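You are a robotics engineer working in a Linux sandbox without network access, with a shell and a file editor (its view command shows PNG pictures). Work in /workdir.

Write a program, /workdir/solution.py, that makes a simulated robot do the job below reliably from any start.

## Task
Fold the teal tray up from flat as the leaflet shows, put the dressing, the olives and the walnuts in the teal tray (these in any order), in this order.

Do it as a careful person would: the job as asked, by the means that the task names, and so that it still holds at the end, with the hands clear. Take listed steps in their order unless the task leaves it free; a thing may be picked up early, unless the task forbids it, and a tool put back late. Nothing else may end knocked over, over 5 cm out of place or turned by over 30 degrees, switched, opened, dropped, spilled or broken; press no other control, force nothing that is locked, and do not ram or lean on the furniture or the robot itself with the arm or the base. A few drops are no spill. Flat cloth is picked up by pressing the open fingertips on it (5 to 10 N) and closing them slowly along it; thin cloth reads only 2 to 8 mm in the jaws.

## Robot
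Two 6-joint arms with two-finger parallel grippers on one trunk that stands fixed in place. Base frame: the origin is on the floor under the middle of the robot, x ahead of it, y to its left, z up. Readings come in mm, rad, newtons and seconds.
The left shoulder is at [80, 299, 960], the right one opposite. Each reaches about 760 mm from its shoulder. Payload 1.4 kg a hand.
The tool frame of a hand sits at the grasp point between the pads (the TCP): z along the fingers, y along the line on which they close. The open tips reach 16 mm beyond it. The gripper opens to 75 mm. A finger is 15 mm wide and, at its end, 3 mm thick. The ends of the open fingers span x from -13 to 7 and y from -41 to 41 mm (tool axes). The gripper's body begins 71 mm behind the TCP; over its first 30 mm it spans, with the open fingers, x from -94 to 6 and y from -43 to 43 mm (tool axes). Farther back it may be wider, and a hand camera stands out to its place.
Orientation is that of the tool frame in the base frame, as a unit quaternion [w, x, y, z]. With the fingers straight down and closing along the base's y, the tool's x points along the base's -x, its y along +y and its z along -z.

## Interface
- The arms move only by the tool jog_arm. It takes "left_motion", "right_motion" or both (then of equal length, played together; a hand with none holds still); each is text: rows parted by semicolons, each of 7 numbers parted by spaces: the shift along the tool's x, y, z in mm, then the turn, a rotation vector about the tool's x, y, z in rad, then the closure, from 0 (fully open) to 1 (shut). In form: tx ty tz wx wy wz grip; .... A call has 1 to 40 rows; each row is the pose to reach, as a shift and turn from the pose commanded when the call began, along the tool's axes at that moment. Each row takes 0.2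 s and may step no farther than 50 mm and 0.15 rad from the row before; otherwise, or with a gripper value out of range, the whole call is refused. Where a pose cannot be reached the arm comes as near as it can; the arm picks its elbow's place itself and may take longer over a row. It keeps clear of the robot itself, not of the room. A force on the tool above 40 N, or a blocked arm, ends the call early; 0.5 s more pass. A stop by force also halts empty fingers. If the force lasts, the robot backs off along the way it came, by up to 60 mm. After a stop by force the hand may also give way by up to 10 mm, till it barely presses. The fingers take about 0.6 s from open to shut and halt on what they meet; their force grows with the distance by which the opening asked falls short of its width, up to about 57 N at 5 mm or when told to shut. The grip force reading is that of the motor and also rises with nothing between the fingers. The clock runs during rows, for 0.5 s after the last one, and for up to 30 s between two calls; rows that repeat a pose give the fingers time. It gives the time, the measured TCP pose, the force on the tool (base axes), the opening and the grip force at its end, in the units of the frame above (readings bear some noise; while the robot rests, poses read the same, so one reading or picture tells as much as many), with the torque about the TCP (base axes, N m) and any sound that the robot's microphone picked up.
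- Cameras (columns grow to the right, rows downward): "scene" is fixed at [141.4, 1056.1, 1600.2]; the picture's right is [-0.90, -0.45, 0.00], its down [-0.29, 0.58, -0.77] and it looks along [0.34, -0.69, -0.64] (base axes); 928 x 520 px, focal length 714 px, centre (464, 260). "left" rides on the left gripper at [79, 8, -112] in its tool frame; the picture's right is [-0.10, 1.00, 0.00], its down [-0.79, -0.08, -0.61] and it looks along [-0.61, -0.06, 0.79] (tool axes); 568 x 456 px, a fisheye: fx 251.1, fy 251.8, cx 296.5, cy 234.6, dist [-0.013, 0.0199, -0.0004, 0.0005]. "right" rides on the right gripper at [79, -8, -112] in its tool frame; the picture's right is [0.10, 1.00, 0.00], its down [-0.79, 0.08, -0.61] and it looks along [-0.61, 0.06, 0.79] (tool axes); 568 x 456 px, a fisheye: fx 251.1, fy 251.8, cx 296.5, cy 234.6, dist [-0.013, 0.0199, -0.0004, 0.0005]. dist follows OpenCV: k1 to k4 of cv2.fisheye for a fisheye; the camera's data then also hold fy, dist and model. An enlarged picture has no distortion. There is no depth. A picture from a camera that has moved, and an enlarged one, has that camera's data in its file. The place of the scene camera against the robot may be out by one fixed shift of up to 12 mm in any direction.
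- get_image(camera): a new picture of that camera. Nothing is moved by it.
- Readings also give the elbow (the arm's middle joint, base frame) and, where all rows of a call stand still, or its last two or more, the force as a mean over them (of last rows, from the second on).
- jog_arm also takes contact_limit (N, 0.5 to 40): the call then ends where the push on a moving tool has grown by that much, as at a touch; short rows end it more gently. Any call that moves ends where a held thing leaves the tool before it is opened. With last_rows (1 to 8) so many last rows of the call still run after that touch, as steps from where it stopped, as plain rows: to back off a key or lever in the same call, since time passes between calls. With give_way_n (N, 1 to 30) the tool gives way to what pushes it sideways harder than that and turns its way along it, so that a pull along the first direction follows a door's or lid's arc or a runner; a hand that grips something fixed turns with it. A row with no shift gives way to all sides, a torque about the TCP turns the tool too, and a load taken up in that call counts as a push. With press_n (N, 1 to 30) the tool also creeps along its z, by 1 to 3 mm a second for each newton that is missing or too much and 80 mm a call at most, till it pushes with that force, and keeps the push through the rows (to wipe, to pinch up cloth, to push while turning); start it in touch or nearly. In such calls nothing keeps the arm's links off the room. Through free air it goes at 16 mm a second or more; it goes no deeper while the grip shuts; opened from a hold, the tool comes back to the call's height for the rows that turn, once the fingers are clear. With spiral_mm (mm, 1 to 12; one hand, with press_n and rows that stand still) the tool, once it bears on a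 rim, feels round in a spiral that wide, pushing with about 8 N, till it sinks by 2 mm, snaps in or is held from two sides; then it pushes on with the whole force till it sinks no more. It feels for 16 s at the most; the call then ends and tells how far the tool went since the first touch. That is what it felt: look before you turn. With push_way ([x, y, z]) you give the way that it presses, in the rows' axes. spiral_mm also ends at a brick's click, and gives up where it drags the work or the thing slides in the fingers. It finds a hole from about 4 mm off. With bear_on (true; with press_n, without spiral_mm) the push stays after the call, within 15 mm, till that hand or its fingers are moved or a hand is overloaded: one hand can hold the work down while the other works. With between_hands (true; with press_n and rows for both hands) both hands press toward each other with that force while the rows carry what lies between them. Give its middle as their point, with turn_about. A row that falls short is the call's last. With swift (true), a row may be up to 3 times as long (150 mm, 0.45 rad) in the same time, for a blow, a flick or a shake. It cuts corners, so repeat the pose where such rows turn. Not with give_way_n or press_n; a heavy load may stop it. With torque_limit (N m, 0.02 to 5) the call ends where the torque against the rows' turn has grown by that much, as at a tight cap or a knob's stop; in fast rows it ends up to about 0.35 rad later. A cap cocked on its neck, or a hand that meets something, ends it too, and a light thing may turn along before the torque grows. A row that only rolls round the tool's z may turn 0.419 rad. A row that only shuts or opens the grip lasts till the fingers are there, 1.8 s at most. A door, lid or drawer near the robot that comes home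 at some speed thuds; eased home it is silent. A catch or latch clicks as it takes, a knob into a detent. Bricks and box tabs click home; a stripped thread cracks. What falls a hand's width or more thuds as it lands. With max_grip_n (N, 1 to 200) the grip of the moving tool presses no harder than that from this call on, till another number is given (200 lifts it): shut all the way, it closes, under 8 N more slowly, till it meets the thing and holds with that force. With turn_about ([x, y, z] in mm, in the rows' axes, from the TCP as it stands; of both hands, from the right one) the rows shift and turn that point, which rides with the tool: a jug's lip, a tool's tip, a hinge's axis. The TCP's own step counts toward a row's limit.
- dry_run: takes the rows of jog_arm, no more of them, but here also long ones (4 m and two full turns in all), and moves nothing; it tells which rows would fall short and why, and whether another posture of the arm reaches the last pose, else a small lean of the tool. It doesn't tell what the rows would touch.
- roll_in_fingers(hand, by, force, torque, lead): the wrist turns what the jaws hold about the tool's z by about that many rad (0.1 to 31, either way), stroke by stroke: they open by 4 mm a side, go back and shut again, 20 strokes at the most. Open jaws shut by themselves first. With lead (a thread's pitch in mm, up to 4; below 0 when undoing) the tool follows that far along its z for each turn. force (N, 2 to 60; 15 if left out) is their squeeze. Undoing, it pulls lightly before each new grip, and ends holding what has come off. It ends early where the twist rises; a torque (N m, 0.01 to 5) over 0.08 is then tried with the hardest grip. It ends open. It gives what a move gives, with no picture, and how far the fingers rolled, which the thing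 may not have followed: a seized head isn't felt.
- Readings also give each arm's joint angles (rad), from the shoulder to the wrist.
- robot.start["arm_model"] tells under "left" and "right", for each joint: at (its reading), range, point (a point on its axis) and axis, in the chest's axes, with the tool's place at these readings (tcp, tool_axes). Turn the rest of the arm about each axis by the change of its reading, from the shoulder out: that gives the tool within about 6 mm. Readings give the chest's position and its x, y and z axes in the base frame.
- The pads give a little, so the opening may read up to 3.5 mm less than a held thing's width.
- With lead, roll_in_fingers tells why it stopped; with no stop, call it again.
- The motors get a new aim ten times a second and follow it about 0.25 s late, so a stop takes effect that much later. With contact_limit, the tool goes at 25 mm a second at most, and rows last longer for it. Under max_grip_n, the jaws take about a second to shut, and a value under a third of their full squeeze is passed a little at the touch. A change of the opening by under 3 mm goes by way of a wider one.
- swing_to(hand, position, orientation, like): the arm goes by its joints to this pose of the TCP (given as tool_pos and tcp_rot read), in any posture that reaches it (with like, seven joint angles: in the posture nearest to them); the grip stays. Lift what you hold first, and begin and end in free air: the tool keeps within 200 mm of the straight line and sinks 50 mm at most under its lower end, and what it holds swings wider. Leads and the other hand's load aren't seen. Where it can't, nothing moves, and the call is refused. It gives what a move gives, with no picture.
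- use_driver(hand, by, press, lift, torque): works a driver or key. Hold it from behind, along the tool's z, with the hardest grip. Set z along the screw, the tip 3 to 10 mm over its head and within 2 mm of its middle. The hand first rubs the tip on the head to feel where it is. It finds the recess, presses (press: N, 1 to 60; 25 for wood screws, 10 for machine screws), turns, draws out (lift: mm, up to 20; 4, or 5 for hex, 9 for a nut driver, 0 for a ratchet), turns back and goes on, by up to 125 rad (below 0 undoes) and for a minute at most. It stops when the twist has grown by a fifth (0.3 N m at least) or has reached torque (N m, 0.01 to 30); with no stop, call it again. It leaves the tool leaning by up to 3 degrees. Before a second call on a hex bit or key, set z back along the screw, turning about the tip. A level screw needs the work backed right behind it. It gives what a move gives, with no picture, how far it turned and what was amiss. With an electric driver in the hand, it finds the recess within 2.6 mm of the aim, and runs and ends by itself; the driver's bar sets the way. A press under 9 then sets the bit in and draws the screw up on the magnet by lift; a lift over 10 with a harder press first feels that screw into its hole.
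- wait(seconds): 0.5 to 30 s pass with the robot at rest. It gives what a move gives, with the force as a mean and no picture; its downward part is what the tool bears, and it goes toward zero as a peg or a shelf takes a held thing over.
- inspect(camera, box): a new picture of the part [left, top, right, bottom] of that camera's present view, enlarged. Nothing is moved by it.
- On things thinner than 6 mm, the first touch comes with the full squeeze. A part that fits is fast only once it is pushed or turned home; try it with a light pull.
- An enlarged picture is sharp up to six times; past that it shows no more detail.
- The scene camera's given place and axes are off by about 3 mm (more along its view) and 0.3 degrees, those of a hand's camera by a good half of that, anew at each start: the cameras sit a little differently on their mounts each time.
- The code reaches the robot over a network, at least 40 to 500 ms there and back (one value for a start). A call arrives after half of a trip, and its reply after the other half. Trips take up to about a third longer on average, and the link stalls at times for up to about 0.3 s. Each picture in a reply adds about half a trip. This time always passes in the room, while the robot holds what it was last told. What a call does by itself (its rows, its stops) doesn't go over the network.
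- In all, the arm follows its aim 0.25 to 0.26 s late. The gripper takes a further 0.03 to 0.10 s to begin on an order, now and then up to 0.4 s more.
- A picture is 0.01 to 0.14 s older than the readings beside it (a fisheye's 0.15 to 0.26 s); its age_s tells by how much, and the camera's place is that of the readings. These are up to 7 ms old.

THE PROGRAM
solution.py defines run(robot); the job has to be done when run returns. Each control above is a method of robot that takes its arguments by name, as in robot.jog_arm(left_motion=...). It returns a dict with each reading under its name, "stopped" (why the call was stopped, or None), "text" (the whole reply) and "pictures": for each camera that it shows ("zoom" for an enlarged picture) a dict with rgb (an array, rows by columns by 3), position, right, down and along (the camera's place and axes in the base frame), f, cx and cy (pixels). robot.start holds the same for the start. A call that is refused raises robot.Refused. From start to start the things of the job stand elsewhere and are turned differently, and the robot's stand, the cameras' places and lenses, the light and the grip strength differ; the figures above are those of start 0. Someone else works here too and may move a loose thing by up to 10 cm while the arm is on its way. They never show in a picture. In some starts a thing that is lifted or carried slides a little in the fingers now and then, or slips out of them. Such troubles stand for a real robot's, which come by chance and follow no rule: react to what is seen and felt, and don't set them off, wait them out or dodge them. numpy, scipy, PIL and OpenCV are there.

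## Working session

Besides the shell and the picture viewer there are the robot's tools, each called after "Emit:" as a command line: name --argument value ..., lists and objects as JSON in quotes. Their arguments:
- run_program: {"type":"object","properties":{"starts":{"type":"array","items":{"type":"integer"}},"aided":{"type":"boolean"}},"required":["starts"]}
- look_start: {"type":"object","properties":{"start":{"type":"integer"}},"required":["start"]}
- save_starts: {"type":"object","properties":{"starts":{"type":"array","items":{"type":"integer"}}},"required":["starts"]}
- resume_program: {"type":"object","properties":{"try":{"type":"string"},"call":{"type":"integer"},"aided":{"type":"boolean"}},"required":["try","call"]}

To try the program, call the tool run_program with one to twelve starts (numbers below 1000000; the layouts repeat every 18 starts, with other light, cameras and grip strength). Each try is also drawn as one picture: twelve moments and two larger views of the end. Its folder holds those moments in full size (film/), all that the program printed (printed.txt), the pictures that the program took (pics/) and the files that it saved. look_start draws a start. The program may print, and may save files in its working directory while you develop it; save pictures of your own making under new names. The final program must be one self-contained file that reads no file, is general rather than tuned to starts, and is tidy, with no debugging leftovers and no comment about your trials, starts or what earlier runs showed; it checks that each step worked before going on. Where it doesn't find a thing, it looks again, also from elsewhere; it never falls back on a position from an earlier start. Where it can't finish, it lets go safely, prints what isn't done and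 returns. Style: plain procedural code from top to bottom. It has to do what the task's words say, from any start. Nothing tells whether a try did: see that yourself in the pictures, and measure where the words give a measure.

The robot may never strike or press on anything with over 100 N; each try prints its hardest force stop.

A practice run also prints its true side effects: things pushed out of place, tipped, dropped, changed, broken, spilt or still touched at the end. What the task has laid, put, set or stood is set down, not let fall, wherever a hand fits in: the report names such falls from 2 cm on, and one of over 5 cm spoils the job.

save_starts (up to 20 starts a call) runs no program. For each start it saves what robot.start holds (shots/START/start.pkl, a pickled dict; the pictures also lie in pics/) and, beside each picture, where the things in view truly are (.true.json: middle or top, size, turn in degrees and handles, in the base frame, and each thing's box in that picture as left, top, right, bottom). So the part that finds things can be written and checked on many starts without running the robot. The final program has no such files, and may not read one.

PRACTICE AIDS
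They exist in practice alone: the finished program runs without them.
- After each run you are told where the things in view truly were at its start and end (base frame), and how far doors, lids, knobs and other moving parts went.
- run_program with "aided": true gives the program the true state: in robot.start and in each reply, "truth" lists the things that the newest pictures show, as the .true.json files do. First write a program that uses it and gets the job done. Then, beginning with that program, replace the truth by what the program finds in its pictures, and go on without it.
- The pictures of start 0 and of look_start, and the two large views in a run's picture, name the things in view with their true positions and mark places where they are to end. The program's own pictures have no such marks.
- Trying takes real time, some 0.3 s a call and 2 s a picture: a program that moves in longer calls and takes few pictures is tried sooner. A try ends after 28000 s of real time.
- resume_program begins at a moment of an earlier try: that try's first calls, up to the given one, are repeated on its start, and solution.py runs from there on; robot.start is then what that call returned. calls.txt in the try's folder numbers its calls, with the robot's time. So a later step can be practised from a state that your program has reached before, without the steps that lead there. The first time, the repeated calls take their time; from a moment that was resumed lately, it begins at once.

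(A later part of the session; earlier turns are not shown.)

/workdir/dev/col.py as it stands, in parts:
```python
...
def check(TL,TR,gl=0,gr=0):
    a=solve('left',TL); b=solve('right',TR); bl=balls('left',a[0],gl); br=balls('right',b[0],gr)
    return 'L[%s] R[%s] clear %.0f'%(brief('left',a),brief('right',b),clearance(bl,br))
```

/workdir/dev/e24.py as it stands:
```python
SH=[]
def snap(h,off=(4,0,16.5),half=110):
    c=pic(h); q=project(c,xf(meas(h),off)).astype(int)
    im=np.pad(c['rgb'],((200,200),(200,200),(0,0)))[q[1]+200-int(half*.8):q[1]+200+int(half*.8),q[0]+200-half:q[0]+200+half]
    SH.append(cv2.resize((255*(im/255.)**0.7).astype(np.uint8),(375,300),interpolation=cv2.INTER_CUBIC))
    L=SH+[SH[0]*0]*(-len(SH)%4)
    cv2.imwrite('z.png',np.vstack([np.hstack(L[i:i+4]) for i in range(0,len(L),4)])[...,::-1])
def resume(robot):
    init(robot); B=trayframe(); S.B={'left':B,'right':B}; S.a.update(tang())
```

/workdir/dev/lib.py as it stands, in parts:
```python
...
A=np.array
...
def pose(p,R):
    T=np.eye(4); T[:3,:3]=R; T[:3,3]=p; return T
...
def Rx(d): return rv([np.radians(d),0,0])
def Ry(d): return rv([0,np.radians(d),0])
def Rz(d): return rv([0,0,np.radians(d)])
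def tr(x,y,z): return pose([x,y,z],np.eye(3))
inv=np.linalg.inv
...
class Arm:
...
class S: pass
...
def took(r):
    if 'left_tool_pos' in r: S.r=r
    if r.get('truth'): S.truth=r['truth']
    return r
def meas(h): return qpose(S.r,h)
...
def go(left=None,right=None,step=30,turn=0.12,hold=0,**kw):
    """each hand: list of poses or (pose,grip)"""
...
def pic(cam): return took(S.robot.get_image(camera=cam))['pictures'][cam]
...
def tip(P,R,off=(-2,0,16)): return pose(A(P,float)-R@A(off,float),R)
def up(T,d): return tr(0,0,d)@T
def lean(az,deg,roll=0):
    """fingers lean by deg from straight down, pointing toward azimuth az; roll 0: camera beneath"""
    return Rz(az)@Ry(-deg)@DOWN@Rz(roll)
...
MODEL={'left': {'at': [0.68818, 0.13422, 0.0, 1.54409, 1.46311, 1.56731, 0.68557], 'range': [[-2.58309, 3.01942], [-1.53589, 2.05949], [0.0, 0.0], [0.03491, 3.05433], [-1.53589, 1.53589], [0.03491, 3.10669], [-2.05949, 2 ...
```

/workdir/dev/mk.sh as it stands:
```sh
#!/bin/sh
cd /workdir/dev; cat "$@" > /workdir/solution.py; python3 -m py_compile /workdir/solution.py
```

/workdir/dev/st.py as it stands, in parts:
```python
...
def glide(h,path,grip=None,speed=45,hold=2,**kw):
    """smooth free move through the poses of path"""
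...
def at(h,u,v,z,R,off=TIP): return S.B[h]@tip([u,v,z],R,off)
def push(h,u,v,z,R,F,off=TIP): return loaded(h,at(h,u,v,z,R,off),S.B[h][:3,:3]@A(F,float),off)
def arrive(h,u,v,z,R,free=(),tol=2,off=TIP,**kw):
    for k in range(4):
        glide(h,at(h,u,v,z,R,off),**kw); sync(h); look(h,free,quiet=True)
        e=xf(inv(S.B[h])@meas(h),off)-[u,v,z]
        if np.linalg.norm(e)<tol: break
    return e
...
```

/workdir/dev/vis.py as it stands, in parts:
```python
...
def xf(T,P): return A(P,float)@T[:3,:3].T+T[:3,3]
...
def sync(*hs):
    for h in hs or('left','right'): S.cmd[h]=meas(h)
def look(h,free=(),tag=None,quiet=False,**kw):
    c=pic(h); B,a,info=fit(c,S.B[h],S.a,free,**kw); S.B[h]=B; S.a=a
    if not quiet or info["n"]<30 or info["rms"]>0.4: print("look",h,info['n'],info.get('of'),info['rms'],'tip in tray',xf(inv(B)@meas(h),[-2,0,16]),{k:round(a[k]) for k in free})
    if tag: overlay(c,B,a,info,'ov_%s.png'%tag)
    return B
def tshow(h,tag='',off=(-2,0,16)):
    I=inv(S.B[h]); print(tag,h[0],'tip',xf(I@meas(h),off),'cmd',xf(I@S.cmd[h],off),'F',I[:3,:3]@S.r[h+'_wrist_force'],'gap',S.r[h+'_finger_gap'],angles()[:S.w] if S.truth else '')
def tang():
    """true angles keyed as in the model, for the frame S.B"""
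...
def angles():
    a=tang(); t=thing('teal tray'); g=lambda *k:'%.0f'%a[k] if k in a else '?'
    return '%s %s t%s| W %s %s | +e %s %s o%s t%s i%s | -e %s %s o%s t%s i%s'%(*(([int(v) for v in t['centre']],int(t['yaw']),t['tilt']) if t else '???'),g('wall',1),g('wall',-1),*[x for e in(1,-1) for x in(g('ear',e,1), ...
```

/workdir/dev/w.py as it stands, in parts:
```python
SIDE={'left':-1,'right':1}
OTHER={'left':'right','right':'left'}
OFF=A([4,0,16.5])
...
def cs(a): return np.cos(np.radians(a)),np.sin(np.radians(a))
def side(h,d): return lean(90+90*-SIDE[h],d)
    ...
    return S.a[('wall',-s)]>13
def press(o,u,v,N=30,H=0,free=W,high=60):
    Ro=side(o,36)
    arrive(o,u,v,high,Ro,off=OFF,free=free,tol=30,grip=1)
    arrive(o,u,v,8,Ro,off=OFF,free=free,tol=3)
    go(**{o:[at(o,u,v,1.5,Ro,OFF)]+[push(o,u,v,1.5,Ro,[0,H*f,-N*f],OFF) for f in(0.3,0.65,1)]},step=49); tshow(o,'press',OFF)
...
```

```bash
cd /workdir; sed -n 33,42p runs/050_start2/printed.txt | cut -c1-190; cd dev; cat > /tmp/t.py <<'E'
for f in('lib','vis','st','w','col'): exec(open(f+'.py').read())
S.arm={h:Arm(MODEL[h]) for h in SIDE}
def ck(B,L,R_,gl=0,gr=0):
    return check(B@tip(L[0],L[1],OFF),B@tip(R_[0],R_[1],OFF),gl,gr)
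for st in[(414,118,99),(335,150,100)]:
    B=pose([st[0],st[1],740],Rz(st[2])); print(st)
    for le in(36,40):
      for du in(60,75):
        print(le,du,' f1   ',ck(B,([55,-20,15],side('left',le)),([55-du,22,1.5],side('right',le))))
        print(le,du,' f2   ',ck(B,([-55+du,-22,1.5],side('left',le)),([-55,20,15],Rx(-20)@side('right',le))))
E
python3 /tmp/t.py
```

```text
look right 124 130 0.59 tip in tray [-60.1  19.5  78.4] {('wall', 1): 87, ('wall', -1): 85}
rest [423, 119, 741] -69 t0| W 82 84 | +e -1 -1 o0 t-0 i-0 | -e -1 -1 o0 t-0 i-0
look right 121 134 0.51 tip in tray [-42.7   3.5  79.8] {('wall', 1): 85, ('wall', -1): 84}
press r tip [-53.1   1.9  -1.2] cmd [-64.9  10.9 -14.6] F [-0.2 -0.3 13.7] gap 0.0 [423, 119, 741] -69 t0| W 82 84 | +e -1 -1 o0 t-0 i-0 | -e -1 -1 o0 t-0 i-0
look left 150 151 0.44 tip in tray [153.1  56.3  60.7] {('wall', 1): 84, ('wall', -1): 84}
ear l tip [92.6 41.5  8.1] cmd [82. 34.  9.] F [0.8 0.5 0.5] gap 0.0 [428, 115, 741] -70 t0| W 103 84 | +e 13 -1 o-1 t2 i-0 | -e -1 -1 o1 t-0 i-0
look left 129 133 0.4 tip in tray [111.   17.6  71.5] {('ear', 1, 1): 4, ('ear', 1, -1): 0}
[434, 118, 741] -73 t0| W 82 84 | +e 4 -1 o0 t1 i-0 | -e -1 -1 o1 t-0 i-0
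look left 75 79 0.45 tip in tray [136.  -68.7  10.5] {('wall', 1): 86, ('wall', -1): 81}
ear l tip [ 84.8 -35.5   9.9] cmd [ 82. -34.   9.] F [ 0.8  0.7 -0.2] gap 0.0 [426, 114, 741] -69 t0| W 82 97 | +e 4 3 o-0 t1 i0 | -e -1 -1 o1 t-0 i-0
(414, 118, 99)
36 60  f1    L[el2.02 j5 0.33 j6 0.98 j7 -1.19] R[el1.37 j5 0.41 j6 1.07 j7 -0.84] clear -0
36 60  f2    L[el1.95 j5 0.23 j6 1.01 j7 -1.04] R[el1.92 j5 -0.11 j6 1.24 j7 -0.97] clear 16
36 75  f1    L[el2.02 j5 0.33 j6 0.98 j7 -1.19] R[el1.42 j5 0.40 j6 1.06 j7 -0.87] clear 11
36 75  f2    L[el1.97 j5 0.25 j6 1.00 j7 -1.08] R[el1.92 j5 -0.11 j6 1.24 j7 -0.97] clear 26
40 60  f1    L[el2.04 j5 0.29 j6 0.91 j7 -1.21] R[el1.44 j5 0.32 j6 1.01 j7 -0.84] clear 12
40 60  f2    L[el1.99 j5 0.18 j6 0.94 j7 -1.05] R[el1.96 j5 -0.19 j6 1.17 j7 -0.97] clear 28
40 75  f1    L[el2.04 j5 0.29 j6 0.91 j7 -1.21] R[el1.49 j5 0.31 j6 1.00 j7 -0.86] clear 25
40 75  f2    L[el2.01 j5 0.19 j6 0.93 j7 -1.10] R[el1.96 j5 -0.19 j6 1.17 j7 -0.97] clear 40
(335, 150, 100)
36 60  f1    L[el2.40 j5 0.20 j6 0.97 j7 -1.25] R[el1.57 j5 0.23 j6 1.14 j7 -0.69] clear 0
36 60  f2    L[el2.36 j5 0.05 j6 1.01 j7 -1.06] R[el2.06 j5 -0.23 j6 1.35 j7 -0.82] clear 16
36 75  f1    L[el2.40 j5 0.20 j6 0.97 j7 -1.25] R[el1.63 j5 0.21 j6 1.13 j7 -0.71] clear 11
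36 75  f2    L[el2.37 j5 0.08 j6 0.99 j7 -1.11] R[el2.06 j5 -0.23 j6 1.35 j7 -0.82] clear 26
40 60  f1    L[el2.41 j5 0.18 j6 0.89 j7 -1.28] R[el1.65 j5 0.13 j6 1.09 j7 -0.68] clear 12
40 60  f2    L[el2.38 j5 0.00 j6 0.93 j7 -1.08] R[el2.11 j5 -0.32 j6 1.28 j7 -0.83] clear 28
40 75  f1    L[el2.41 j5 0.18 j6 0.89 j7 -1.28] R[el1.70 j5 0.11 j6 1.07 j7 -0.70] clear 25
40 75  f2    L[el2.40 j5 0.03 j6 0.92 j7 -1.14] R[el2.11 j5 -0.32 j6 1.28 j7 -0.83] clear 40
```

```bash
cd /workdir/dev; python3 - <<'E'
s=open('w.py').read()
i=s.index('def press')
s=s[:i]+'''def press(o,u,v,N=30,H=0,free=W,high=60,le=36):
    Ro=side(o,le)
    arrive(o,u,v,high,Ro,off=OFF,free=free,tol=8,grip=1)
    arrive(o,u,v,8,Ro,off=OFF,free=free,tol=3)
    go(**{o:[at(o,u,v,1.5,Ro,OFF)]+[push(o,u,v,1.5,Ro,[0,H*f,-N*f],OFF) for f in(0.3,0.65,1)]},step=49); tshow(o,'press',OFF)
    S.pressed=u,v,Ro
def unpress(o,high=70):
    u,v,Ro=S.pressed
    go(**{o:[at(o,u,v,1.5,Ro,OFF),at(o,u,v,8,Ro,OFF),at(o,u,v,high,Ro,OFF)]},step=20,hold=1)
def dwell(t): took(S.robot.wait(seconds=t))
def fold(h,N=30,top=155):
    """the other hand holds the base, h pushes its wall up and over"""
    o=OTHER[h]; s=SIDE[h]; tl=20*(s>0); R=Rx(-tl)@side(h,40); u=-s*55; uo=s*20; k=('wall',s)
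    off=A([4,-2.2*s*np.sign(R[1,1]),16.5])
    glide(h,at(h,u-s*20,s*105,60,R,off),grip=1)
    press(o,uo,-s*16,N,s*4,le=39)
    sync(h); look(h,W,quiet=True)
    P=lambda v,z,H,N=0:push(h,u,s*v,z,R,[0,-s*H,-N],off)
    def spot(a):
        c,n=cs(a); z=np.clip(42*n-14,3,26); return 46+42*c+(42*n-z)*max(np.tan(np.radians(12-tl)),-c/n)+n,z
    rise=lambda a,f=1:P(*spot(a),f*min(9,(2.4+a/55)/cs(a)[1]+2))
    now=lambda:xf(inv(S.B[h])@meas(h),off)*[1,s,1]
    for t in range(2):
        a0=S.a[k]; v,z=spot(a0)
        arrive(h,u,s*(v+6),z,R,off=off,free=W,tol=3)
        go(**{h:[rise(a0,0.3),rise(a0,0.7),rise(a0)]+[rise(a) for a in np.r_[np.arange(a0+3,55,4),np.arange(max(58,a0+6),88,6)]]},step=49); tshow(h,'80',off)
        if now()[1]<68:
            go(**{h:[P(44,26,6),P(40,25,6,1),P(36,24,6,1),P(32,23,6,2),P(28,22,5.5,3),P(24,21,4.5,3)]},step=49,hold=1); tshow(h,'in',off)
            more=0
            for i in range(3):
                if now()[1]<25: break
                more+=now()[1]-20; go(**{h:P(24-more,21,4.5,3)},step=4,hold=1); tshow(h,'more',off)
            z=1.5+(46-now()[1])*np.tan(np.radians(180-top))-3
            go(**{h:P(24-more,min(z,21),4.5,6)},step=2,hold=1); dwell(7); tshow(h,'top',off)
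            go(**{h:[P(28,21,3,2),P(38,22,2),P(50,24,0)]},step=25)
        go(**{h:[at(h,u,s*75,32,R,off),at(h,u-s*10,s*75,60,R,off),at(h,u-s*20,s*10,75,R,off)]},step=25,hold=1)
        sync(h); S.a.update(tang()); look(h,W); print('rest',angles())
        S.a.update(tang())
        if S.a[k]>86: break
        glide(h,at(h,u-s*10,s*85,65,R,off))
    unpress(o)
MID=A([-2.5,0,16.5])
def ears(h):
    o=OTHER[h]; e=-SIDE[h]; R=lean(-90,20); E=[('ear',e,1),('ear',e,-1)]
    P=lambda u,v,z=10:at(h,e*u,v,z,R,MID)
    glide(h,[up(S.cmd[h],15),P(133,0,75)],grip=1)
    press(o,-e*40,0,26,high=70)
    for s in(1,-1):
        c,n=cs(min(0,S.a['ear',e,s])); u=103+30*c; v=72-30*n
        arrive(h,e*u,s*v,55,R,off=MID,free=W+E,tol=6)
        arrive(h,e*u,s*v,10,R,off=MID,free=W+E,tol=3)
        go(**{h:[P(133,s*62),P(132,s*30),P(128,s*11)]},step=9,hold=1); tshow(h,'ear1',MID)
        go(**{h:[P(85,s*11),P(72,s*14),P(72,s*28)]},step=8,hold=1); dwell(2); tshow(h,'ear2',MID)
        go(**{h:[P(74,s*10),P(74,s*10,60),P(100,0,70)]},step=15,hold=1)
        S.a.update(tang()); sync(h); look(h,W+E); print(angles()); S.a.update(tang())
    unpress(o)
'''
open('w.py','w').write(s)
E
cat > e26.py <<'E'
def run(robot):
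    resume(robot); S.w=36; sync()
    for h in SIDE: look(h,W,quiet=True)
    fold('left'); fold('right')
    if min(S.a[k] for k in W)<78: return
    S.w=100
    ears('left'); ears('right')
E
./mk.sh lib.py vis.py st.py w.py e24.py e26.py; sed -n 44,52p ../runs/050_start2/calls.txt | tr '\n' ';'
```

```text
44 55.5 s jog_arm;45 59.7 s jog_arm;46 64.3 s wait;47 65.7 s jog_arm;48 68.2 s jog_arm;49 68.3 s get_image;50 68.4 s get_image;51 70.1 s jog_arm;52 71.9 s jog_arm;
```

Emit:
resume_program --try "050_start2" --call 50 --aided true

```text
start 2: the program ran to its end; ended at 192 s after 82 calls; force stops 0; side effects: none; picture: runs/051_start2/film.png
truly, at the start (base frame, mm): teal tray middle [413.0, 118.0, 741.0], turned -82.0 degrees; dressing middle [659.0, -130.0, 796.0], turned -46.0 degrees; teal tray inside top [417.0, 118.0, 742.0], turned -82.0 degrees; olives middle [667.0, -209.0, 790.0], turned -38.0 degrees; walnuts middle [675.0, -289.0, 783.0], turned -30.0 degrees; teal tray front wall middle [347.0, 109.0, 741.0], turned to -0.0 degrees (shut 90.0, open 0.0); teal tray left front ear middle [332.0, 230.0, 741.0], turned to 0.0 degrees (shut 90.0, open 0.0); teal tray right front ear middle [365.0, -12.0, 741.0], turned to 0.0 degrees (shut 90.0, open 0.0); teal tray left outer wall middle [396.0, 244.0, 741.0], turned to 0.0 degrees (shut 90.0, open 0.0); teal tray right outer wall middle [431.0, -8.0, 741.0], turned to 0.0 degrees (shut 90.0, open 0.0); teal tray left wall top middle [393.0, 267.0, 741.0], turned to -0.0 degrees (shut 90.0, open 0.0); teal tray right wall top middle [434.0, -31.0, 741.0], turned to -0.0 degrees (shut 90.0, open 0.0); teal tray back wall middle [480.0, 127.0, 741.0], turned to -0.0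 degrees (shut 90.0, open 0.0); teal tray left inner wall middle [390.0, 289.0, 741.0], turned to -0.0 degrees (shut 90.0, open 0.0); teal tray right inner wall middle [437.0, -53.0, 741.0], turned to -0.0 degrees (shut 90.0, open 0.0); teal tray left back ear middle [461.0, 248.0, 741.0], turned to 0.0 degrees (shut 90.0, open 0.0)
truly, at the end (base frame, mm): teal tray middle [415.0, 117.0, 741.0], turned -81.0 degrees; dressing middle [659.0, -130.0, 796.0], turned -46.0 degrees; teal tray inside top [419.0, 118.0, 742.0], turned -81.0 degrees; olives middle [667.0, -209.0, 790.0], turned -38.0 degrees; walnuts middle [675.0, -289.0, 783.0], turned -30.0 degrees; teal tray back wall middle [462.0, 125.0, 762.0], turned to 83.9 degrees (shut 90.0, open 0.0); teal tray right front ear middle [380.0, -12.0, 759.0], turned to -0.5 degrees (shut 90.0, open 0.0); teal tray front wall middle [362.0, 109.0, 761.0], turned to 68.7 degrees (shut 90.0, open 0.0); teal tray left back ear middle [444.0, 246.0, 760.0], turned to -1.2 degrees (shut 90.0, open 0.0); teal tray right outer wall middle [434.0, -8.0, 741.0], turned to 0.0 degrees (shut 90.0, open 0.0); teal tray left outer wall middle [396.0, 243.0, 741.0], turned to 0.1 degrees (shut 90.0, open 0.0); teal tray left front ear middle [344.0, 230.0, 759.0], turned to -0.5 degrees (shut 90.0, open 0.0); teal tray right wall top middle [437.0, -31.0, 741.0], turned to -0.0 degrees (shut 90.0, open 0.0); teal tray right inner wall middle [441.0, -54.0, 741.0], turned to -0.0 degrees (shut 90.0, open 0.0); teal tray left wall top middle [392.0, 266.0, 741.0], turned to -0.0 degrees (shut 90.0, open 0.0); teal tray right back ear middle [481.0, 3.0, 760.0], turned to -1.2 degrees (shut 90.0, open 0.0)
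truly, parts that move: teal tray front wall turns from 90 (shut) to 0 (open) degrees: -0 at the start, -0.1 to 140.6 on the way, 68.7 at the end; teal tray left front ear turns from 90 (shut) to 0 (open) degrees: 0 at the start, -6.7 to 0.3 on the way, -0.5 at the end; teal tray right front ear turns from 90 (shut) to 0 (open) degrees: 0 at the start, -6.7 to 0.5 on the way, -0.5 at the end; teal tray left outer wall turns from 90 (shut) to 0 (open) degrees: 0 at the start, 0 to 0.8 on the way, 0.1 at the end; teal tray right outer wall turns from 90 (shut) to 0 (open) degrees: 0 at the start, 0 to 0.9 on the way, 0 at the end; teal tray left wall top turns from 90 (shut) to 0 (open) degrees: -0 at the start, -0 to -0 on the way, -0 at the end; teal tray right wall top turns from 90 (shut) to 0 (open) degrees: -0 at the start, -0 to -0 on the way, -0 at the end; teal tray back wall turns from 90 (shut) to 0 (open) degrees: -0 at the start, -0 to 141.2 on the way, 83.9 at the end
] cmd [59.  -3.3 16.7] F [-0.8 -3.8  2.3] gap 0.0 [414, 117, 741] -82 t0| W 23 137 | +
top l tip [ 55.  -25.4  12.4] cmd [62.2 -1.4  3.9] F [ 0.6 -2.8  6.4] gap 0.0 [414, 117, 741] -82 t0| W 23 141 | +
look left 136 137 0.29 tip in tray [ 77.  -13.9  81.3] {('wall', 1): 24, ('wall', -1): 85}
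rest [414, 117, 741] -82 t0| W 23 83 | +e 0 -1 o0 t-0 i-0 | -e 0 -1 o0 t-0 i-0
look left 98 99 0.45 tip in tray [ 49.4 -63.3  33.3] {('wall', 1): 24, ('wall', -1): 88}
look left 92 94 0.43 tip in tray [ 49.8 -63.3  29.8] {('wall', 1): 23, ('wall', -1): 94}
80 l tip [ 54.8 -40.6  23.9] cmd [ 55.8 -30.3  24. ] F [ 0.1 -3.5  0.1] gap 0.0 [414, 117, 741] -82 t0| W 23 106 | +
in l tip [ 53.6 -24.5  20.1] cmd [59.  -3.3 16.7] F [-0.  -4.9  3.8] gap 0.0 [414, 117, 741] -82 t0| W 23 140 | +
top l tip [ 51.6 -31.9  10.7] cmd [62.3 -1.4  1.8] F [ 1.  -3.2 10.2] gap 0.0 [414, 117, 741] -82 t0| W 23 141 | +
look left 136 138 0.28 tip in tray [ 71.5 -13.3  75.1] {('wall', 1): 25, ('wall', -1): 85}
rest [414, 117, 741] -82 t0| W 23 84 | +e 0 -1 o0 t-0 i-0 | -e 0 -1 o0 t-0 i-0
press l tip [24.6 -9.5 -1. ] cmd [ 56.3  23.4 -23.6] F [-2.5 -1.  19.6] gap 0.0 [414, 117, 741] -82 t0| W 23 84 | +e
80 r tip [-57.   44.5  30.3] cmd [-54.5  29.5  37.5] F [-1.2  4.8  0.8] gap 0.0 [414, 118, 741] -81 t0| W 82 84 | +e
in r tip [-55.5  18.5  23.1] cmd [-59.3  13.   23.4] F [0.3 3.4 2.4] gap 0.0 [414, 118, 741] -81 t0| W 130 84 | +
top r tip [-58.3  20.2  14.4] cmd [-63.9  18.5   7.8] F [-1.6  3.2  5.4] gap 0.0 [414, 118, 741] -81 t0| W 141 84 | +
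look right 96 103 0.42 tip in tray [-69.9  19.7  86.5] {('wall', 1): 82, ('wall', -1): 85}
rest [414, 118, 741] -81 t0| W 83 84 | +e -1 -1 o0 t-0 i-0 | -e -1 -1 o0 t-0 i-0
look right 136 166 0.67 tip in tray [-62.3  72.1  18.6] {('wall', 1): 67, ('wall', -1): 95}
look right 96 119 0.59 tip in tray [-53.2  68.2  25.3] {('wall', 1): 66, ('wall', -1): 104}
look right 57 58 0.48 tip in tray [-44.   59.4  30.9] {('wall', 1): 70, ('wall', -1): 99}
80 r tip [-55.   27.8  39.1] cmd [-54.7  29.1  37.6] F [ 1.3 -2.  -1.1] gap 0.0 [414, 118, 741] -81 t0| W 90 84 | +e
in r tip [-59.5   6.6  27.7] cmd [-59.4  13.1  23.3] F [0.  0.5 0.8] gap 0.0 [414, 118, 741] -81 t0| W 83 84 | +e
top r tip [-64.1  13.   16.3] cmd [-64.   18.6  12.9] F [ 0.   1.2 -0.4] gap 0.0 [414, 118, 741] -81 t0| W 83 84 | +e
look right 111 120 0.43 tip in tray [-66.1  -2.6  85.2] {('wall', 1): 67, ('wall', -1): 85}
rest [414, 118, 741] -81 t0| W 69 84 | +e -0 -1 o0 t-0 i-0 | -e -0 -1 o0 t-0 i-0
```

```bash
cd /workdir/dev; grep -n wait ../runs/051_start2/calls.txt | tr '\n' ';'; sed -n 104,116p ../runs/051_start2/calls.txt | tr '\n' ';'; python3 - <<'E'
s=open('w.py').read()
s=s.replace("""    arrive(o,u,v,high,Ro,off=OFF,free=free,tol=8,grip=1)
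    arrive(o,u,v,8,Ro,off=OFF,free=free,tol=3)
    go(**{o:[at(o,u,v,1.5,Ro,OFF)]+""","""    arrive(o,u,v,high,Ro,off=OFF,free=free,tol=5,grip=1)
    go(**{o:[at(o,u,v,z,Ro,OFF) for z in(high-10,30,12,5,1.5)]+""")
s+='''def prebend(h,top=70):
    """h takes a long wall and tips the tray up on its own end, so that the table bends the flap"""
    o=OTHER[h]; e=-SIDE[h]; R=side(h,4); s=1; u=e*15
    glide(o,[up(S.cmd[o],60),at(o,-e*230,120,200,side(o,25),OFF)])
    arrive(h,u,s*48,70,R,off=MID,free=W,tol=4,grip=0.55)
    glide(h,at(h,u,s*47,14,R,MID),speed=25); go(**{h:(None,1)},hold=3); tshow(h,'grip',MID); sync(h)
    T=S.cmd[h]; B=S.B[h]
    def P(a,z=3):
        D=B@tr(e*105,0,z)@pose([0,0,0],Ry(e*a))@tr(-e*105,0,0)@inv(B); return D@T
    glide(h,[P(0)]+[P(a) for a in np.linspace(8,top,9)],speed=25); dwell(5); tshow(h,'tipped',MID); pic('scene')
    glide(h,[P(a) for a in np.linspace(top-8,0,9)]+[T],speed=25); tshow(h,'down',MID)
    go(**{h:(None,0.6)},hold=2); glide(h,up(T,70)); S.a.update(tang()); sync(h); look(h,W+[('outer',e)]); print(angles())
def roll(h):
    o=OTHER[h]; e=-SIDE[h]; R0=lean(-90,15); F=[('outer',e)]
    def P(u,z,b,g):
        R=Ry(e*b)@R0; return at(h,e*u,0,z,R,A([-2.5,-e*np.sign(R[0,1])*g/2,16.5])),1-g/75
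    c,n=cs(S.a['outer',e]); u0=105+88*c+16; z0=88*n-22
    glide(h,[up(S.cmd[h],30),P(u0,110,22,38)[0]],grip=P(0,0,0,38)[1]); sync(h); look(h,W+F)
    S.B[o]=S.B[h]; glide(o,at(o,-e*40,0,110,side(o,36),OFF),grip=1); sync(o); look(o,W+F)
    press(o,-e*40,0,20,high=60,free=W+F)
    glide(h,P(u0,z0,22,38)[0]); sync(h); look(h,W+F,tag='r0')
    def rep(t): g=S.r[h+'_finger_gap']; tshow(h,t,A([-2.5,-e*np.sign(R0[0,1])*g/2,16.5])); snap(h,half=150)
    go(**{h:[P(u0,z0,22,38),P(150,z0+12,22,38),P(125,66,22,38),P(106,68,22,38)]},step=9,hold=1); rep('up')
    go(**{h:[P(94,66,22,38),P(85,60,22,38),P(79,52,22,38),P(78,43,22,38)]},step=5,hold=1); rep('over')
    go(**{h:[P(79,35,17,34),P(82,27,12,29),P(86,20,7,24),P(90,14,3,20)]},step=49,hold=1); rep('in')
    go(**{h:[P(94,13,0,15),P(97,13,0,11),P(99,13,0,8)]},step=49,hold=1); rep('near')
    go(**{h:(P(100,13,0,6)[0],1)},hold=3,max_grip_n=30); rep('shut')
    go(**{h:(None,0.7)},hold=2,max_grip_n=200); rep('open')
    glide(h,up(S.cmd[h],80)); unpress(o); rep('end')
'''
open('w.py','w').write(s)
E
cat > e26.py <<'E'
def run(robot):
    resume(robot); S.w=100; sync()
    S.pressed=20,-16,side('left',39); unpress('left'); sync()
    for h in SIDE: look(h,W,quiet=True)
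    ears('left')
    if min(S.a['ear',1,s] for s in(1,-1))<75: return
    prebend('left'); roll('left')
E
./mk.sh lib.py vis.py st.py w.py e24.py e26.py
```

```text
24:24 36.7 s wait;46:46 64.3 s wait;73:73 98.5 s wait;85:85 120.4 s wait;111:111 158.9 s wait;127:127 183.6 s wait;104 141.6 s jog_arm;105 141.6 s get_image;106 143.1 s jog_arm;107 143.1 s get_image;108 146.8 s jog_arm;109 148.8 s jog_arm;110 151.3 s jog_arm;111 158.9 s wait;112 160.1 s jog_arm;113 162.3 s jog_arm;114 162.3 s get_image;115 164.2 s jog_arm;116 165.8 s jog_arm;
```

Emit:
resume_program --try "051_start2" --call 114 --aided true

```text
start 2: the program ran to its end; ended at 208 s after 31 calls; force stops 0; side effects: none; picture: runs/052_start2/film.png
truly, at the start (base frame, mm): teal tray middle [413.0, 118.0, 741.0], turned -82.0 degrees; dressing middle [659.0, -130.0, 796.0], turned -46.0 degrees; teal tray inside top [417.0, 118.0, 742.0], turned -82.0 degrees; olives middle [667.0, -209.0, 790.0], turned -38.0 degrees; walnuts middle [675.0, -289.0, 783.0], turned -30.0 degrees; teal tray front wall middle [347.0, 109.0, 741.0], turned to -0.0 degrees (shut 90.0, open 0.0); teal tray left front ear middle [332.0, 230.0, 741.0], turned to 0.0 degrees (shut 90.0, open 0.0); teal tray right front ear middle [365.0, -12.0, 741.0], turned to 0.0 degrees (shut 90.0, open 0.0); teal tray left outer wall middle [396.0, 244.0, 741.0], turned to 0.0 degrees (shut 90.0, open 0.0); teal tray right outer wall middle [431.0, -8.0, 741.0], turned to 0.0 degrees (shut 90.0, open 0.0); teal tray left wall top middle [393.0, 267.0, 741.0], turned to -0.0 degrees (shut 90.0, open 0.0); teal tray right wall top middle [434.0, -31.0, 741.0], turned to -0.0 degrees (shut 90.0, open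 0.0); teal tray back wall middle [480.0, 127.0, 741.0], turned to -0.0 degrees (shut 90.0, open 0.0); teal tray left inner wall middle [390.0, 289.0, 741.0], turned to -0.0 degrees (shut 90.0, open 0.0); teal tray right inner wall middle [437.0, -53.0, 741.0], turned to -0.0 degrees (shut 90.0, open 0.0); teal tray left back ear middle [461.0, 248.0, 741.0], turned to 0.0 degrees (shut 90.0, open 0.0)
truly, at the end (base frame, mm): teal tray middle [402.0, 115.0, 741.0], turned -76.0 degrees; dressing middle [659.0, -130.0, 796.0], turned -46.0 degrees; teal tray inside top [406.0, 116.0, 742.0], turned -76.0 degrees; olives middle [667.0, -209.0, 790.0], turned -38.0 degrees; walnuts middle [675.0, -289.0, 783.0], turned -30.0 degrees; teal tray left back ear middle [405.0, 229.0, 762.0], turned to 68.0 degrees (shut 90.0, open 0.0); teal tray left front ear middle [341.0, 220.0, 762.0], turned to 47.2 degrees (shut 90.0, open 0.0); teal tray front wall middle [355.0, 103.0, 762.0], turned to 83.0 degrees (shut 90.0, open 0.0); teal tray back wall middle [449.0, 126.0, 762.0], turned to 84.0 degrees (shut 90.0, open 0.0); teal tray left outer wall middle [372.0, 238.0, 741.0], turned to 0.2 degrees (shut 90.0, open 0.0); teal tray left wall top middle [366.0, 261.0, 741.0], turned to 1.2 degrees (shut 90.0, open 0.0); teal tray left inner wall middle [361.0, 283.0, 742.0], turned to -0.0 degrees (shut 90.0, open 0.0); teal tray right front ear middle [383.0, -16.0, 760.0], turned to -1.3 degrees (shut 90.0, open 0.0); teal tray right back ear middle [478.0, 7.0, 760.0], turned to -1.2 degrees (shut 90.0, open 0.0); teal tray right outer wall middle [432.0, -9.0, 741.0], turned to 0.8 degrees (shut 90.0, open 0.0); teal tray right wall top middle [437.0, -31.0, 742.0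], turned to -0.0 degrees (shut 90.0, open 0.0)
truly, parts that move: teal tray front wall turns from 90 (shut) to 0 (open) degrees: -0 at the start, -0 to 140.6 on the way, 83 at the end; teal tray left front ear turns from 90 (shut) to 0 (open) degrees: 0 at the start, -6.7 to 79.3 on the way, 47.2 at the end; teal tray right front ear turns from 90 (shut) to 0 (open) degrees: 0 at the start, -6.7 to 0.5 on the way, -1.3 at the end; teal tray left outer wall turns from 90 (shut) to 0 (open) degrees: 0 at the start, -10.4 to 0.7 on the way, 0.2 at the end; teal tray right outer wall turns from 90 (shut) to 0 (open) degrees: 0 at the start, 0 to 1.8 on the way, 0.8 at the end; teal tray left wall top turns from 90 (shut) to 0 (open) degrees: -0 at the start, -0 to 10.7 on the way, 1.2 at the end; teal tray right wall top turns from 90 (shut) to 0 (open) degrees: -0 at the start, -0 to -0 on the way, -0 at the end; teal tray back wall turns from 90 (shut) to 0 (open) degrees: -0 at the start, -0 to 141.2 on the way, 84 at the end
look right 121 131 0.41 tip in tray [-81.2  10.3  87.1] {('wall', 1): 82, ('wall', -1): 83}
look right 83 99 0.46 tip in tray [-35.1  -0.2  72.8] {('wall', 1): 86, ('wall', -1): 85}
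press r tip [-46.3   6.   -3.5] cmd [-74.2  23.2 -26.7] F [ 1.   0.8 18.8] gap 0.0 [404, 128, 741] -81 t0| W 83 84 | +e -1 -1 o0 t-0 i-0 | -e -1 -1 o0 t-0 i-0
ear1 l tip [133.3  35.6   7.9] cmd [128.  11.  10.] F [ 2.8  9.9 16.4] gap 0.0 [404, 128, 744] -81 t2| W 117 84 | +e 23 -1 o-10 t11 i-0 | -e -1 -1 o2 t-0 i-0
ear2 l tip [101.3  33.8   9.7] cmd [72. 28. 10.] F [ 8.  -1.8  4.2] gap 0.0 [413, 115, 741] -83 t0| W 90 84 | +e 79 -1 o0 t1 i-0 | -e -1 -1 o1 t-0 i-0
look left 122 122 0.3 tip in tray [115.   12.   66.3] {('wall', 1): 76, ('wall', -1): 86, ('ear', 1, 1): 47, ('ear', 1, -1): -2}
[413, 114, 741] -83 t0| W 83 84 | +e 47 -1 o0 t1 i-0 | -e -1 -1 o1 t-0 i-0
look left 92 97 0.42 tip in tray [128.4 -68.8  58.8] {('wall', 1): 82, ('wall', -1): 83, ('ear', 1, 1): 47, ('ear', 1, -1): 0}
ear1 l tip [136.4 -28.1  13.7] cmd [128. -11.  10.] F [ 4.  -4.6 -0.8] gap 0.0 [403, 115, 741] -78 t0| W 83 97 | +e 47 22 o-0 t1 i-0 | -e -1 -1 o1 t-0 i-0
ear2 l tip [113.7 -15.3  13.2] cmd [ 72. -28.  10.] F [10.8  3.3  9.5] gap 0.0 [402, 113, 741] -76 t0| W 83 89 | +e 47 89 o0 t1 i-0 | -e -1 -1 o1 t-0 i-0
look left 129 149 0.53 tip in tray [98.4 -1.5 77.6] {('wall', 1): 81, ('wall', -1): 88, ('ear', 1, 1): 47, ('ear', 1, -1): 76}
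[402, 112, 741] -76 t0| W 83 84 | +e 47 68 o0 t1 i-0 | -e -1 -1 o1 t-0 i-0
```

```bash
cd /workdir/dev; python3 - <<'E'
s=open('w.py').read()
i=s.index('def ears'); j=s.index('def prebend')
s=s[:i]+'''def grab(h,u,s,le,lift=0):
    R=side(h,le); v=s*(46+20*cs(S.a['wall',s])[0])
    arrive(h,u,v,62,R,off=MID,free=W,tol=4,grip=0.55)
    glide(h,at(h,u,v,12,R,MID),speed=25); go(**{h:(None,1)},hold=2); tshow(h,'grab',MID)
    S.lift=lift
    if lift:
        glide(h,up(S.cmd[h],lift),speed=10)
        for k in SIDE: S.B[k]=up(S.B[k],lift-2)
def letgo(h):
    if S.lift:
        glide(h,up(S.cmd[h],-S.lift),speed=10)
        for k in SIDE: S.B[k]=up(S.B[k],2-S.lift)
    go(**{h:(None,0.6)},hold=2); glide(h,up(S.cmd[h],55)); sync(h)
def ears(h):
    o=OTHER[h]; e=-SIDE[h]; R=lean(-90,20); E=[('ear',e,1),('ear',e,-1)]
    P=lambda u,v,z=10:at(h,e*u,v,z,R,MID)
    glide(h,[up(S.cmd[h],15),P(133,0,75)],grip=1)
    for s in(1,-1):
        grab(o,-e*30,s,32,4)
        c,n=cs(min(0,S.a['ear',e,s])); u=103+32*c; v=72-32*n
        arrive(h,e*u,s*v,55,R,off=MID,free=W+E,tol=6)
        arrive(h,e*u,s*v,10,R,off=MID,free=W+E,tol=3)
        go(**{h:[P(135,s*62),P(134,s*40)]},step=5); tshow(h,'ear0',MID)
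        go(**{h:[P(132,s*30),P(128,s*11)]},step=5); tshow(h,'ear1',MID); snap(h,half=150)
        go(**{h:[P(85,s*11)]},step=5); tshow(h,'ear2',MID); snap(h,half=150)
        go(**{h:[P(72,s*14),P(72,s*28)]},step=5,hold=1); dwell(2); tshow(h,'ear3',MID); snap(h,half=150)
        go(**{h:[P(74,s*10),P(74,s*10,60),P(120,0,70)]},step=15,hold=1)
        letgo(o)
        S.a.update(tang()); sync(h); look(h,W+E); print(angles()); S.a.update(tang())
'''+s[j:]
open('w.py','w').write(s)
E
cat > e26.py <<'E'
def run(robot):
    resume(robot); S.w=100; sync()
    B=S.B['left']; R=side('left',39); S.cmd['left']=S.cmd['left']@inv(at('left',24.6,-9.5,-1,R,OFF))@at('left',56.3,23.4,-23.6,R,OFF)
    S.pressed=24,-10,R; unpress('left'); sync()
    for h in SIDE: look(h,W,quiet=True)
    print(angles())
    ears('left')
    if min(S.a['ear',1,s] for s in(1,-1))<75: return
    prebend('left'); roll('left')
E
./mk.sh lib.py vis.py st.py w.py e24.py e26.py
```

```text
(no output)
```

Emit:
resume_program --try "051_start2" --call 114 --aided true

```text
start 2: the program ran to its end; ended at 310 s after 103 calls; force stops 0; side effects: none; picture: runs/053_start2/film.png
truly, at the start (base frame, mm): teal tray middle [413.0, 118.0, 741.0], turned -82.0 degrees; dressing middle [659.0, -130.0, 796.0], turned -46.0 degrees; teal tray inside top [417.0, 118.0, 742.0], turned -82.0 degrees; olives middle [667.0, -209.0, 790.0], turned -38.0 degrees; walnuts middle [675.0, -289.0, 783.0], turned -30.0 degrees; teal tray front wall middle [347.0, 109.0, 741.0], turned to -0.0 degrees (shut 90.0, open 0.0); teal tray left front ear middle [332.0, 230.0, 741.0], turned to 0.0 degrees (shut 90.0, open 0.0); teal tray right front ear middle [365.0, -12.0, 741.0], turned to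 0.0 degrees (shut 90.0, open 0.0); teal tray left outer wall middle [396.0, 244.0, 741.0], turned to 0.0 degrees (shut 90.0, open 0.0); teal tray right outer wall middle [431.0, -8.0, 741.0], turned to 0.0 degrees (shut 90.0, open 0.0); teal tray left wall top middle [393.0, 267.0, 741.0], turned to -0.0 degrees (shut 90.0, open 0.0); teal tray right wall top middle [434.0, -31.0, 741.0], turned to -0.0 degrees (shut 90.0, open 0.0); teal tray back wall middle [480.0, 127.0, 741.0], turned to -0.0 degrees (shut 90.0, open 0.0); teal tray left inner wall middle [390.0, 289.0, 741.0], turned to -0.0 degrees (shut 90.0, open 0.0); teal tray right inner wall middle [437.0, -53.0, 741.0], turned to -0.0 degrees (shut 90.0, open 0.0); teal tray left back ear middle [461.0, 248.0, 741.0], turned to 0.0 degrees (shut 90.0, open 0.0)
truly, at the end (base frame, mm): teal tray middle [424.0, 120.0, 741.0], turned -82.0 degrees; dressing middle [659.0, -130.0, 796.0], turned -46.0 degrees; teal tray inside top [428.0, 120.0, 742.0], turned -82.0 degrees; olives middle [667.0, -209.0, 790.0], turned -38.0 degrees; walnuts middle [675.0, -289.0, 783.0], turned -30.0 degrees; teal tray left inner wall middle [409.0, 231.0, 790.0], turned to 68.2 degrees (shut 90.0, open 0.0); teal tray left back ear middle [442.0, 227.0, 765.0], turned to 87.9 degrees (shut 90.0, open 0.0); teal tray left wall top middle [407.0, 248.0, 778.0], turned to 28.1 degrees (shut 90.0, open 0.0); teal tray front wall middle [373.0, 113.0, 761.0], turned to 74.3 degrees (shut 90.0, open 0.0); teal tray back wall middle [475.0, 126.0, 761.0], turned to 74.3 degrees (shut 90.0, open 0.0); teal tray left outer wall middle [408.0, 236.0, 758.0], turned to 55.3 degrees (shut 90.0, open 0.0); teal tray left front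 ear middle [378.0, 216.0, 765.0], turned to 94.7 degrees (shut 90.0, open 0.0); teal tray right front ear middle [389.0, -9.0, 760.0], turned to -0.5 degrees (shut 90.0, open 0.0); teal tray right back ear middle [491.0, 5.0, 759.0], turned to -1.1 degrees (shut 90.0, open 0.0); teal tray right outer wall middle [441.0, -6.0, 741.0], turned to 0.9 degrees (shut 90.0, open 0.0); teal tray right wall top middle [444.0, -29.0, 742.0], turned to -0.0 degrees (shut 90.0, open 0.0)
truly, parts that move: teal tray front wall turns from 90 (shut) to 0 (open) degrees: -0 at the start, -0 to 90.6 on the way, 74.3 at the end; teal tray left front ear turns from 90 (shut) to 0 (open) degrees: 0 at the start, -0.6 to 167.8 on the way, 94.7 at the end; teal tray right front ear turns from 90 (shut) to 0 (open) degrees: 0 at the start, -0.6 to 0 on the way, -0.5 at the end; teal tray left outer wall turns from 90 (shut) to 0 (open) degrees: 0 at the start, 0 to 98.8 on the way, 55.3 at the end; teal tray right outer wall turns from 90 (shut) to 0 (open) degrees: 0 at the start, 0 to 1 on the way, 0.9 at the end; teal tray left wall top turns from 90 (shut) to 0 (open) degrees: -0 at the start, -0 to 71.7 on the way, 28.1 at the end; teal tray right wall top turns from 90 (shut) to 0 (open) degrees: -0 at the start, -0 to -0 on the way, -0 at the end; teal tray back wall turns from 90 (shut) to 0 (open) degrees: -0 at the start, -0 to 91.5 on the way, 74.3 at the end
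7 152 0.55 tip in tray [17.  48.2 70.9] {('wall', 1): 84, ('wall', -1): 85}
grip l tip [14.9 45.4 13.1] cmd [15. 47. 14.] F [-0.6  0.1  0.4] gap 1.0 [424, 120, 741] -82 t0| W 90 84 | +e 95 88 o0 t-0 i-0 | -e -0 -1 o0 t-0 i-0
tipped l tip [83.8 45.6 97.9] cmd [86.5 45.4 92.1] F [-0.9  0.5  5.1] gap 1.0 [413, 185, 841] -83 t70| W 90 84 | +e 94 87 o71 t1 i1 | -e -0 -1 o0 t-0 i-0
down l tip [13.6 46.5 15.1] cmd [14.9 45.4 13.1] F [-0.3  1.8  3. ] gap 1.0 [423, 120, 743] -82 t1| W 90 84 | +e 94 87 o38 t1 i0 | -e -0 -1 o1 t-0 i-0
look left 138 152 0.49 tip in tray [15.4 47.3 83.2] {('wall', 1): 85, ('wall', -1): 83, ('outer', 1): 38}
[423, 120, 741] -82 t0| W 83 84 | +e 94 87 o38 t1 i0 | -e -0 -1 o1 t-0 i-0
look left 185 190 0.25 tip in tray [203.6   1.9  98. ] {('wall', 1): 109, ('wall', -1): 84, ('outer', 1): 38}
look right 107 126 0.5 tip in tray [-41.6 -15.9 112.3] {('wall', 1): 112, ('wall', -1): 63, ('outer', 1): 38}
look right 81 92 0.43 tip in tray [-31.3   0.3  68.4] {('wall', 1): 85, ('wall', -1): 86, ('outer', 1): 38}
look right 83 92 0.52 tip in tray [-36.4  -1.1  60.8] {('wall', 1): 84, ('wall', -1): 85, ('outer', 1): 43}
press r tip [-43.2   2.   -2.6] cmd [-65.7  17.6 -21. ] F [-1.7  0.7 19.4] gap 0.0 [423, 120, 741] -82 t0| W 83 84 | +e 94 87 o38 t1 i0 | -e -0 -1 o1 t-0 i-0
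look left 127 144 0.39 tip in tray [222.3  34.7  26. ] {('wall', 1): 62, ('wall', -1): 114, ('outer', 1): 43}
up l tip [112.   -0.8  65.8] cmd [106.   0.  68.] F [ 1.5 -1.  -0.6] gap 37.9 [423, 120, 741] -82 t0| W 83 84 | +e 110 112 o93 t15 i12 | -e -0 -1 o1 t-0 i-0
over l tip [82.2 -2.  43.9] cmd [77.9 -0.  43. ] F [ 2.7 -0.3  5.1] gap 38.2 [423, 120, 741] -82 t0| W 78 78 | +e 130 130 o99 t72 i14 | -e -0 -1 o1 t-0 i-0
in l tip [93.2  0.3 26.3] cmd [88.1 -0.  14.1] F [ 7.   4.8 32.3] gap 23.8 [423, 120, 741] -82 t0| W 76 76 | +e 123 123 o98 t48 i68 | -e -0 -1 o1 t-0 i-0
near l tip [98.9  1.7 25.4] cmd [93.4  0.  13. ] F [ 5.   4.9 33.7] gap 19.1 [424, 120, 741] -82 t0| W 75 75 | +e 114 114 o97 t9 i114 | -e -0 -1 o1 t-0 i-0
shut l tip [114.5  -2.2  19. ] cmd [99.9  0.  13. ] F [ 6.4  1.1 13.2] gap 6.2 [424, 120, 741] -82 t0| W 74 74 | +e 90 90 o91 t51 i128 | -e -0 -1 o1 t-0 i-0
open l tip [98.  -2.5 15.1] cmd [91.7  0.  13. ] F [1.4 0.5 3.8] gap 22.6 [424, 120, 741] -82 t0| W 74 74 | +e 97 97 o92 t40 i111 | -e -0 -1 o1 t-0 i-0
end l tip [94.4 -0.2 92.3] cmd [91.   1.5 93. ] F [-2.2 -1.7 -1.1] gap 22.3 [424, 120, 741] -82 t0| W 74 74 | +e 95 88 o55 t28 i68 | -e -0 -1 o1 t-0 i-0
```

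```bash
cd /workdir; grep -v '^look' runs/053_start2/printed.txt | head -14 | cut -c1-150; grep -n wait runs/053_start2/calls.txt | tail -3; tail -40 runs/053_start2/calls.txt | awk '{printf "%s:%s ",$1,substr($4,1,3)}'
```

```text
[414, 119, 741] -81 t0| W 83 84 | +e -1 -1 o0 t-0 i? | -e -1 -1 o0 t-0 i-0
grab r tip [-30.6  48.8  13. ] cmd [-30.   48.8  12. ] F [-0.5 -0.2  1.7] gap 1.0 [415, 119, 741] -81 t0| W 89 84 | +e -0 -1 o0 t-0 i-0 | -e -1 -1 o0 
ear0 l tip [133.6  39.9   9.8] cmd [134.  40.  10.] F [1.1 2.5 1.6] gap 0.0 [416, 118, 742] -81 t0| W 89 84 | +e 36 -1 o0 t-0 i-0 | -e -1 -1 o0 t-0 i-
ear1 l tip [128.4  10.5  10.1] cmd [128.  11.  10.] F [1.3 1.6 1.1] gap 0.0 [417, 118, 742] -81 t0| W 89 84 | +e 60 -1 o0 t-0 i-0 | -e -1 -1 o0 t-0 i-
ear2 l tip [85.7  8.9 12.2] cmd [85. 11. 10.] F [1.9 1.2 0.6] gap 0.0 [416, 117, 742] -81 t0| W 89 84 | +e 134 -1 o0 t-0 i-0 | -e -1 -1 o0 t-0 i-0
ear3 l tip [69.6 24.5 11.5] cmd [72. 28. 10.] F [-1.4 -1.5  0.5] gap 0.0 [415, 118, 742] -81 t1| W 89 84 | +e 168 -1 o0 t-0 i-0 | -e -1 -1 o0 t-0 i-0
[416, 120, 741] -81 t0| W 83 84 | +e 95 -1 o0 t-0 i-0 | -e -0 -1 o0 t-0 i-0
grab r tip [-30.9 -47.5  13. ] cmd [-30.  -48.2  12. ] F [ 1.2 -0.5  1.3] gap 1.0 [422, 122, 741] -82 t0| W 83 91 | +e 94 -1 o0 t-0 i-0 | -e -0 -1 o0 
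ear0 l tip [136.1 -43.3  12.2] cmd [134. -40.  10.] F [-0.4 -2.8 -0. ] gap 0.0 [420, 120, 742] -81 t1| W 83 90 | +e 94 31 o0 t-0 i-0 | -e -0 -1 o0 t-0
ear1 l tip [130.1 -11.3  11.3] cmd [128. -11.  10.] F [ 0.4 -1.5 -1. ] gap 0.0 [420, 120, 742] -82 t1| W 83 90 | +e 94 56 o0 t-0 i-0 | -e -0 -1 o0 t-0
ear2 l tip [87.5 -9.4 13.1] cmd [ 85. -11.  10.] F [1.8 2.  1.2] gap 0.0 [424, 119, 742] -82 t1| W 83 91 | +e 95 120 o0 t-0 i-0 | -e -0 -1 o0 t-0 i-0
ear3 l tip [ 71.9 -26.1  12.5] cmd [ 72. -28.  10.] F [-0.1  1.9  1.4] gap 0.0 [425, 120, 742] -82 t1| W 83 91 | +e 95 156 o0 t-0 i-0 | -e -0 -1 o0 t-
[425, 121, 741] -82 t0| W 83 84 | +e 95 88 o0 t-0 i-0 | -e -0 -1 o0 t-0 i-0
grip l tip [14.9 45.4 13.1] cmd [15. 47. 14.] F [-0.6  0.1  0.4] gap 1.0 [424, 120, 741] -82 t0| W 90 84 | +e 95 88 o0 t-0 i-0 | -e -0 -1 o0 t-0 i-0
139:139 195.6 s wait
165:165 227.9 s wait
182:182 261.9 s wait
178:jog 179:jog 180:jog 181:jog 182:wai 183:get 184:jog 185:jog 186:jog 187:jog 188:get 189:jog 190:jog 191:get 192:jog 193:get 194:jog 195:get 196:jog 197:get 198:jog 199:get 200:jog 201:jog 202:get 203:jog 204:get 205:jog 206:get 207:jog 208:get 209:jog 210:get 211:jog 212:get 213:jog 214:get 215:jog 216:jog 217:get 
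```

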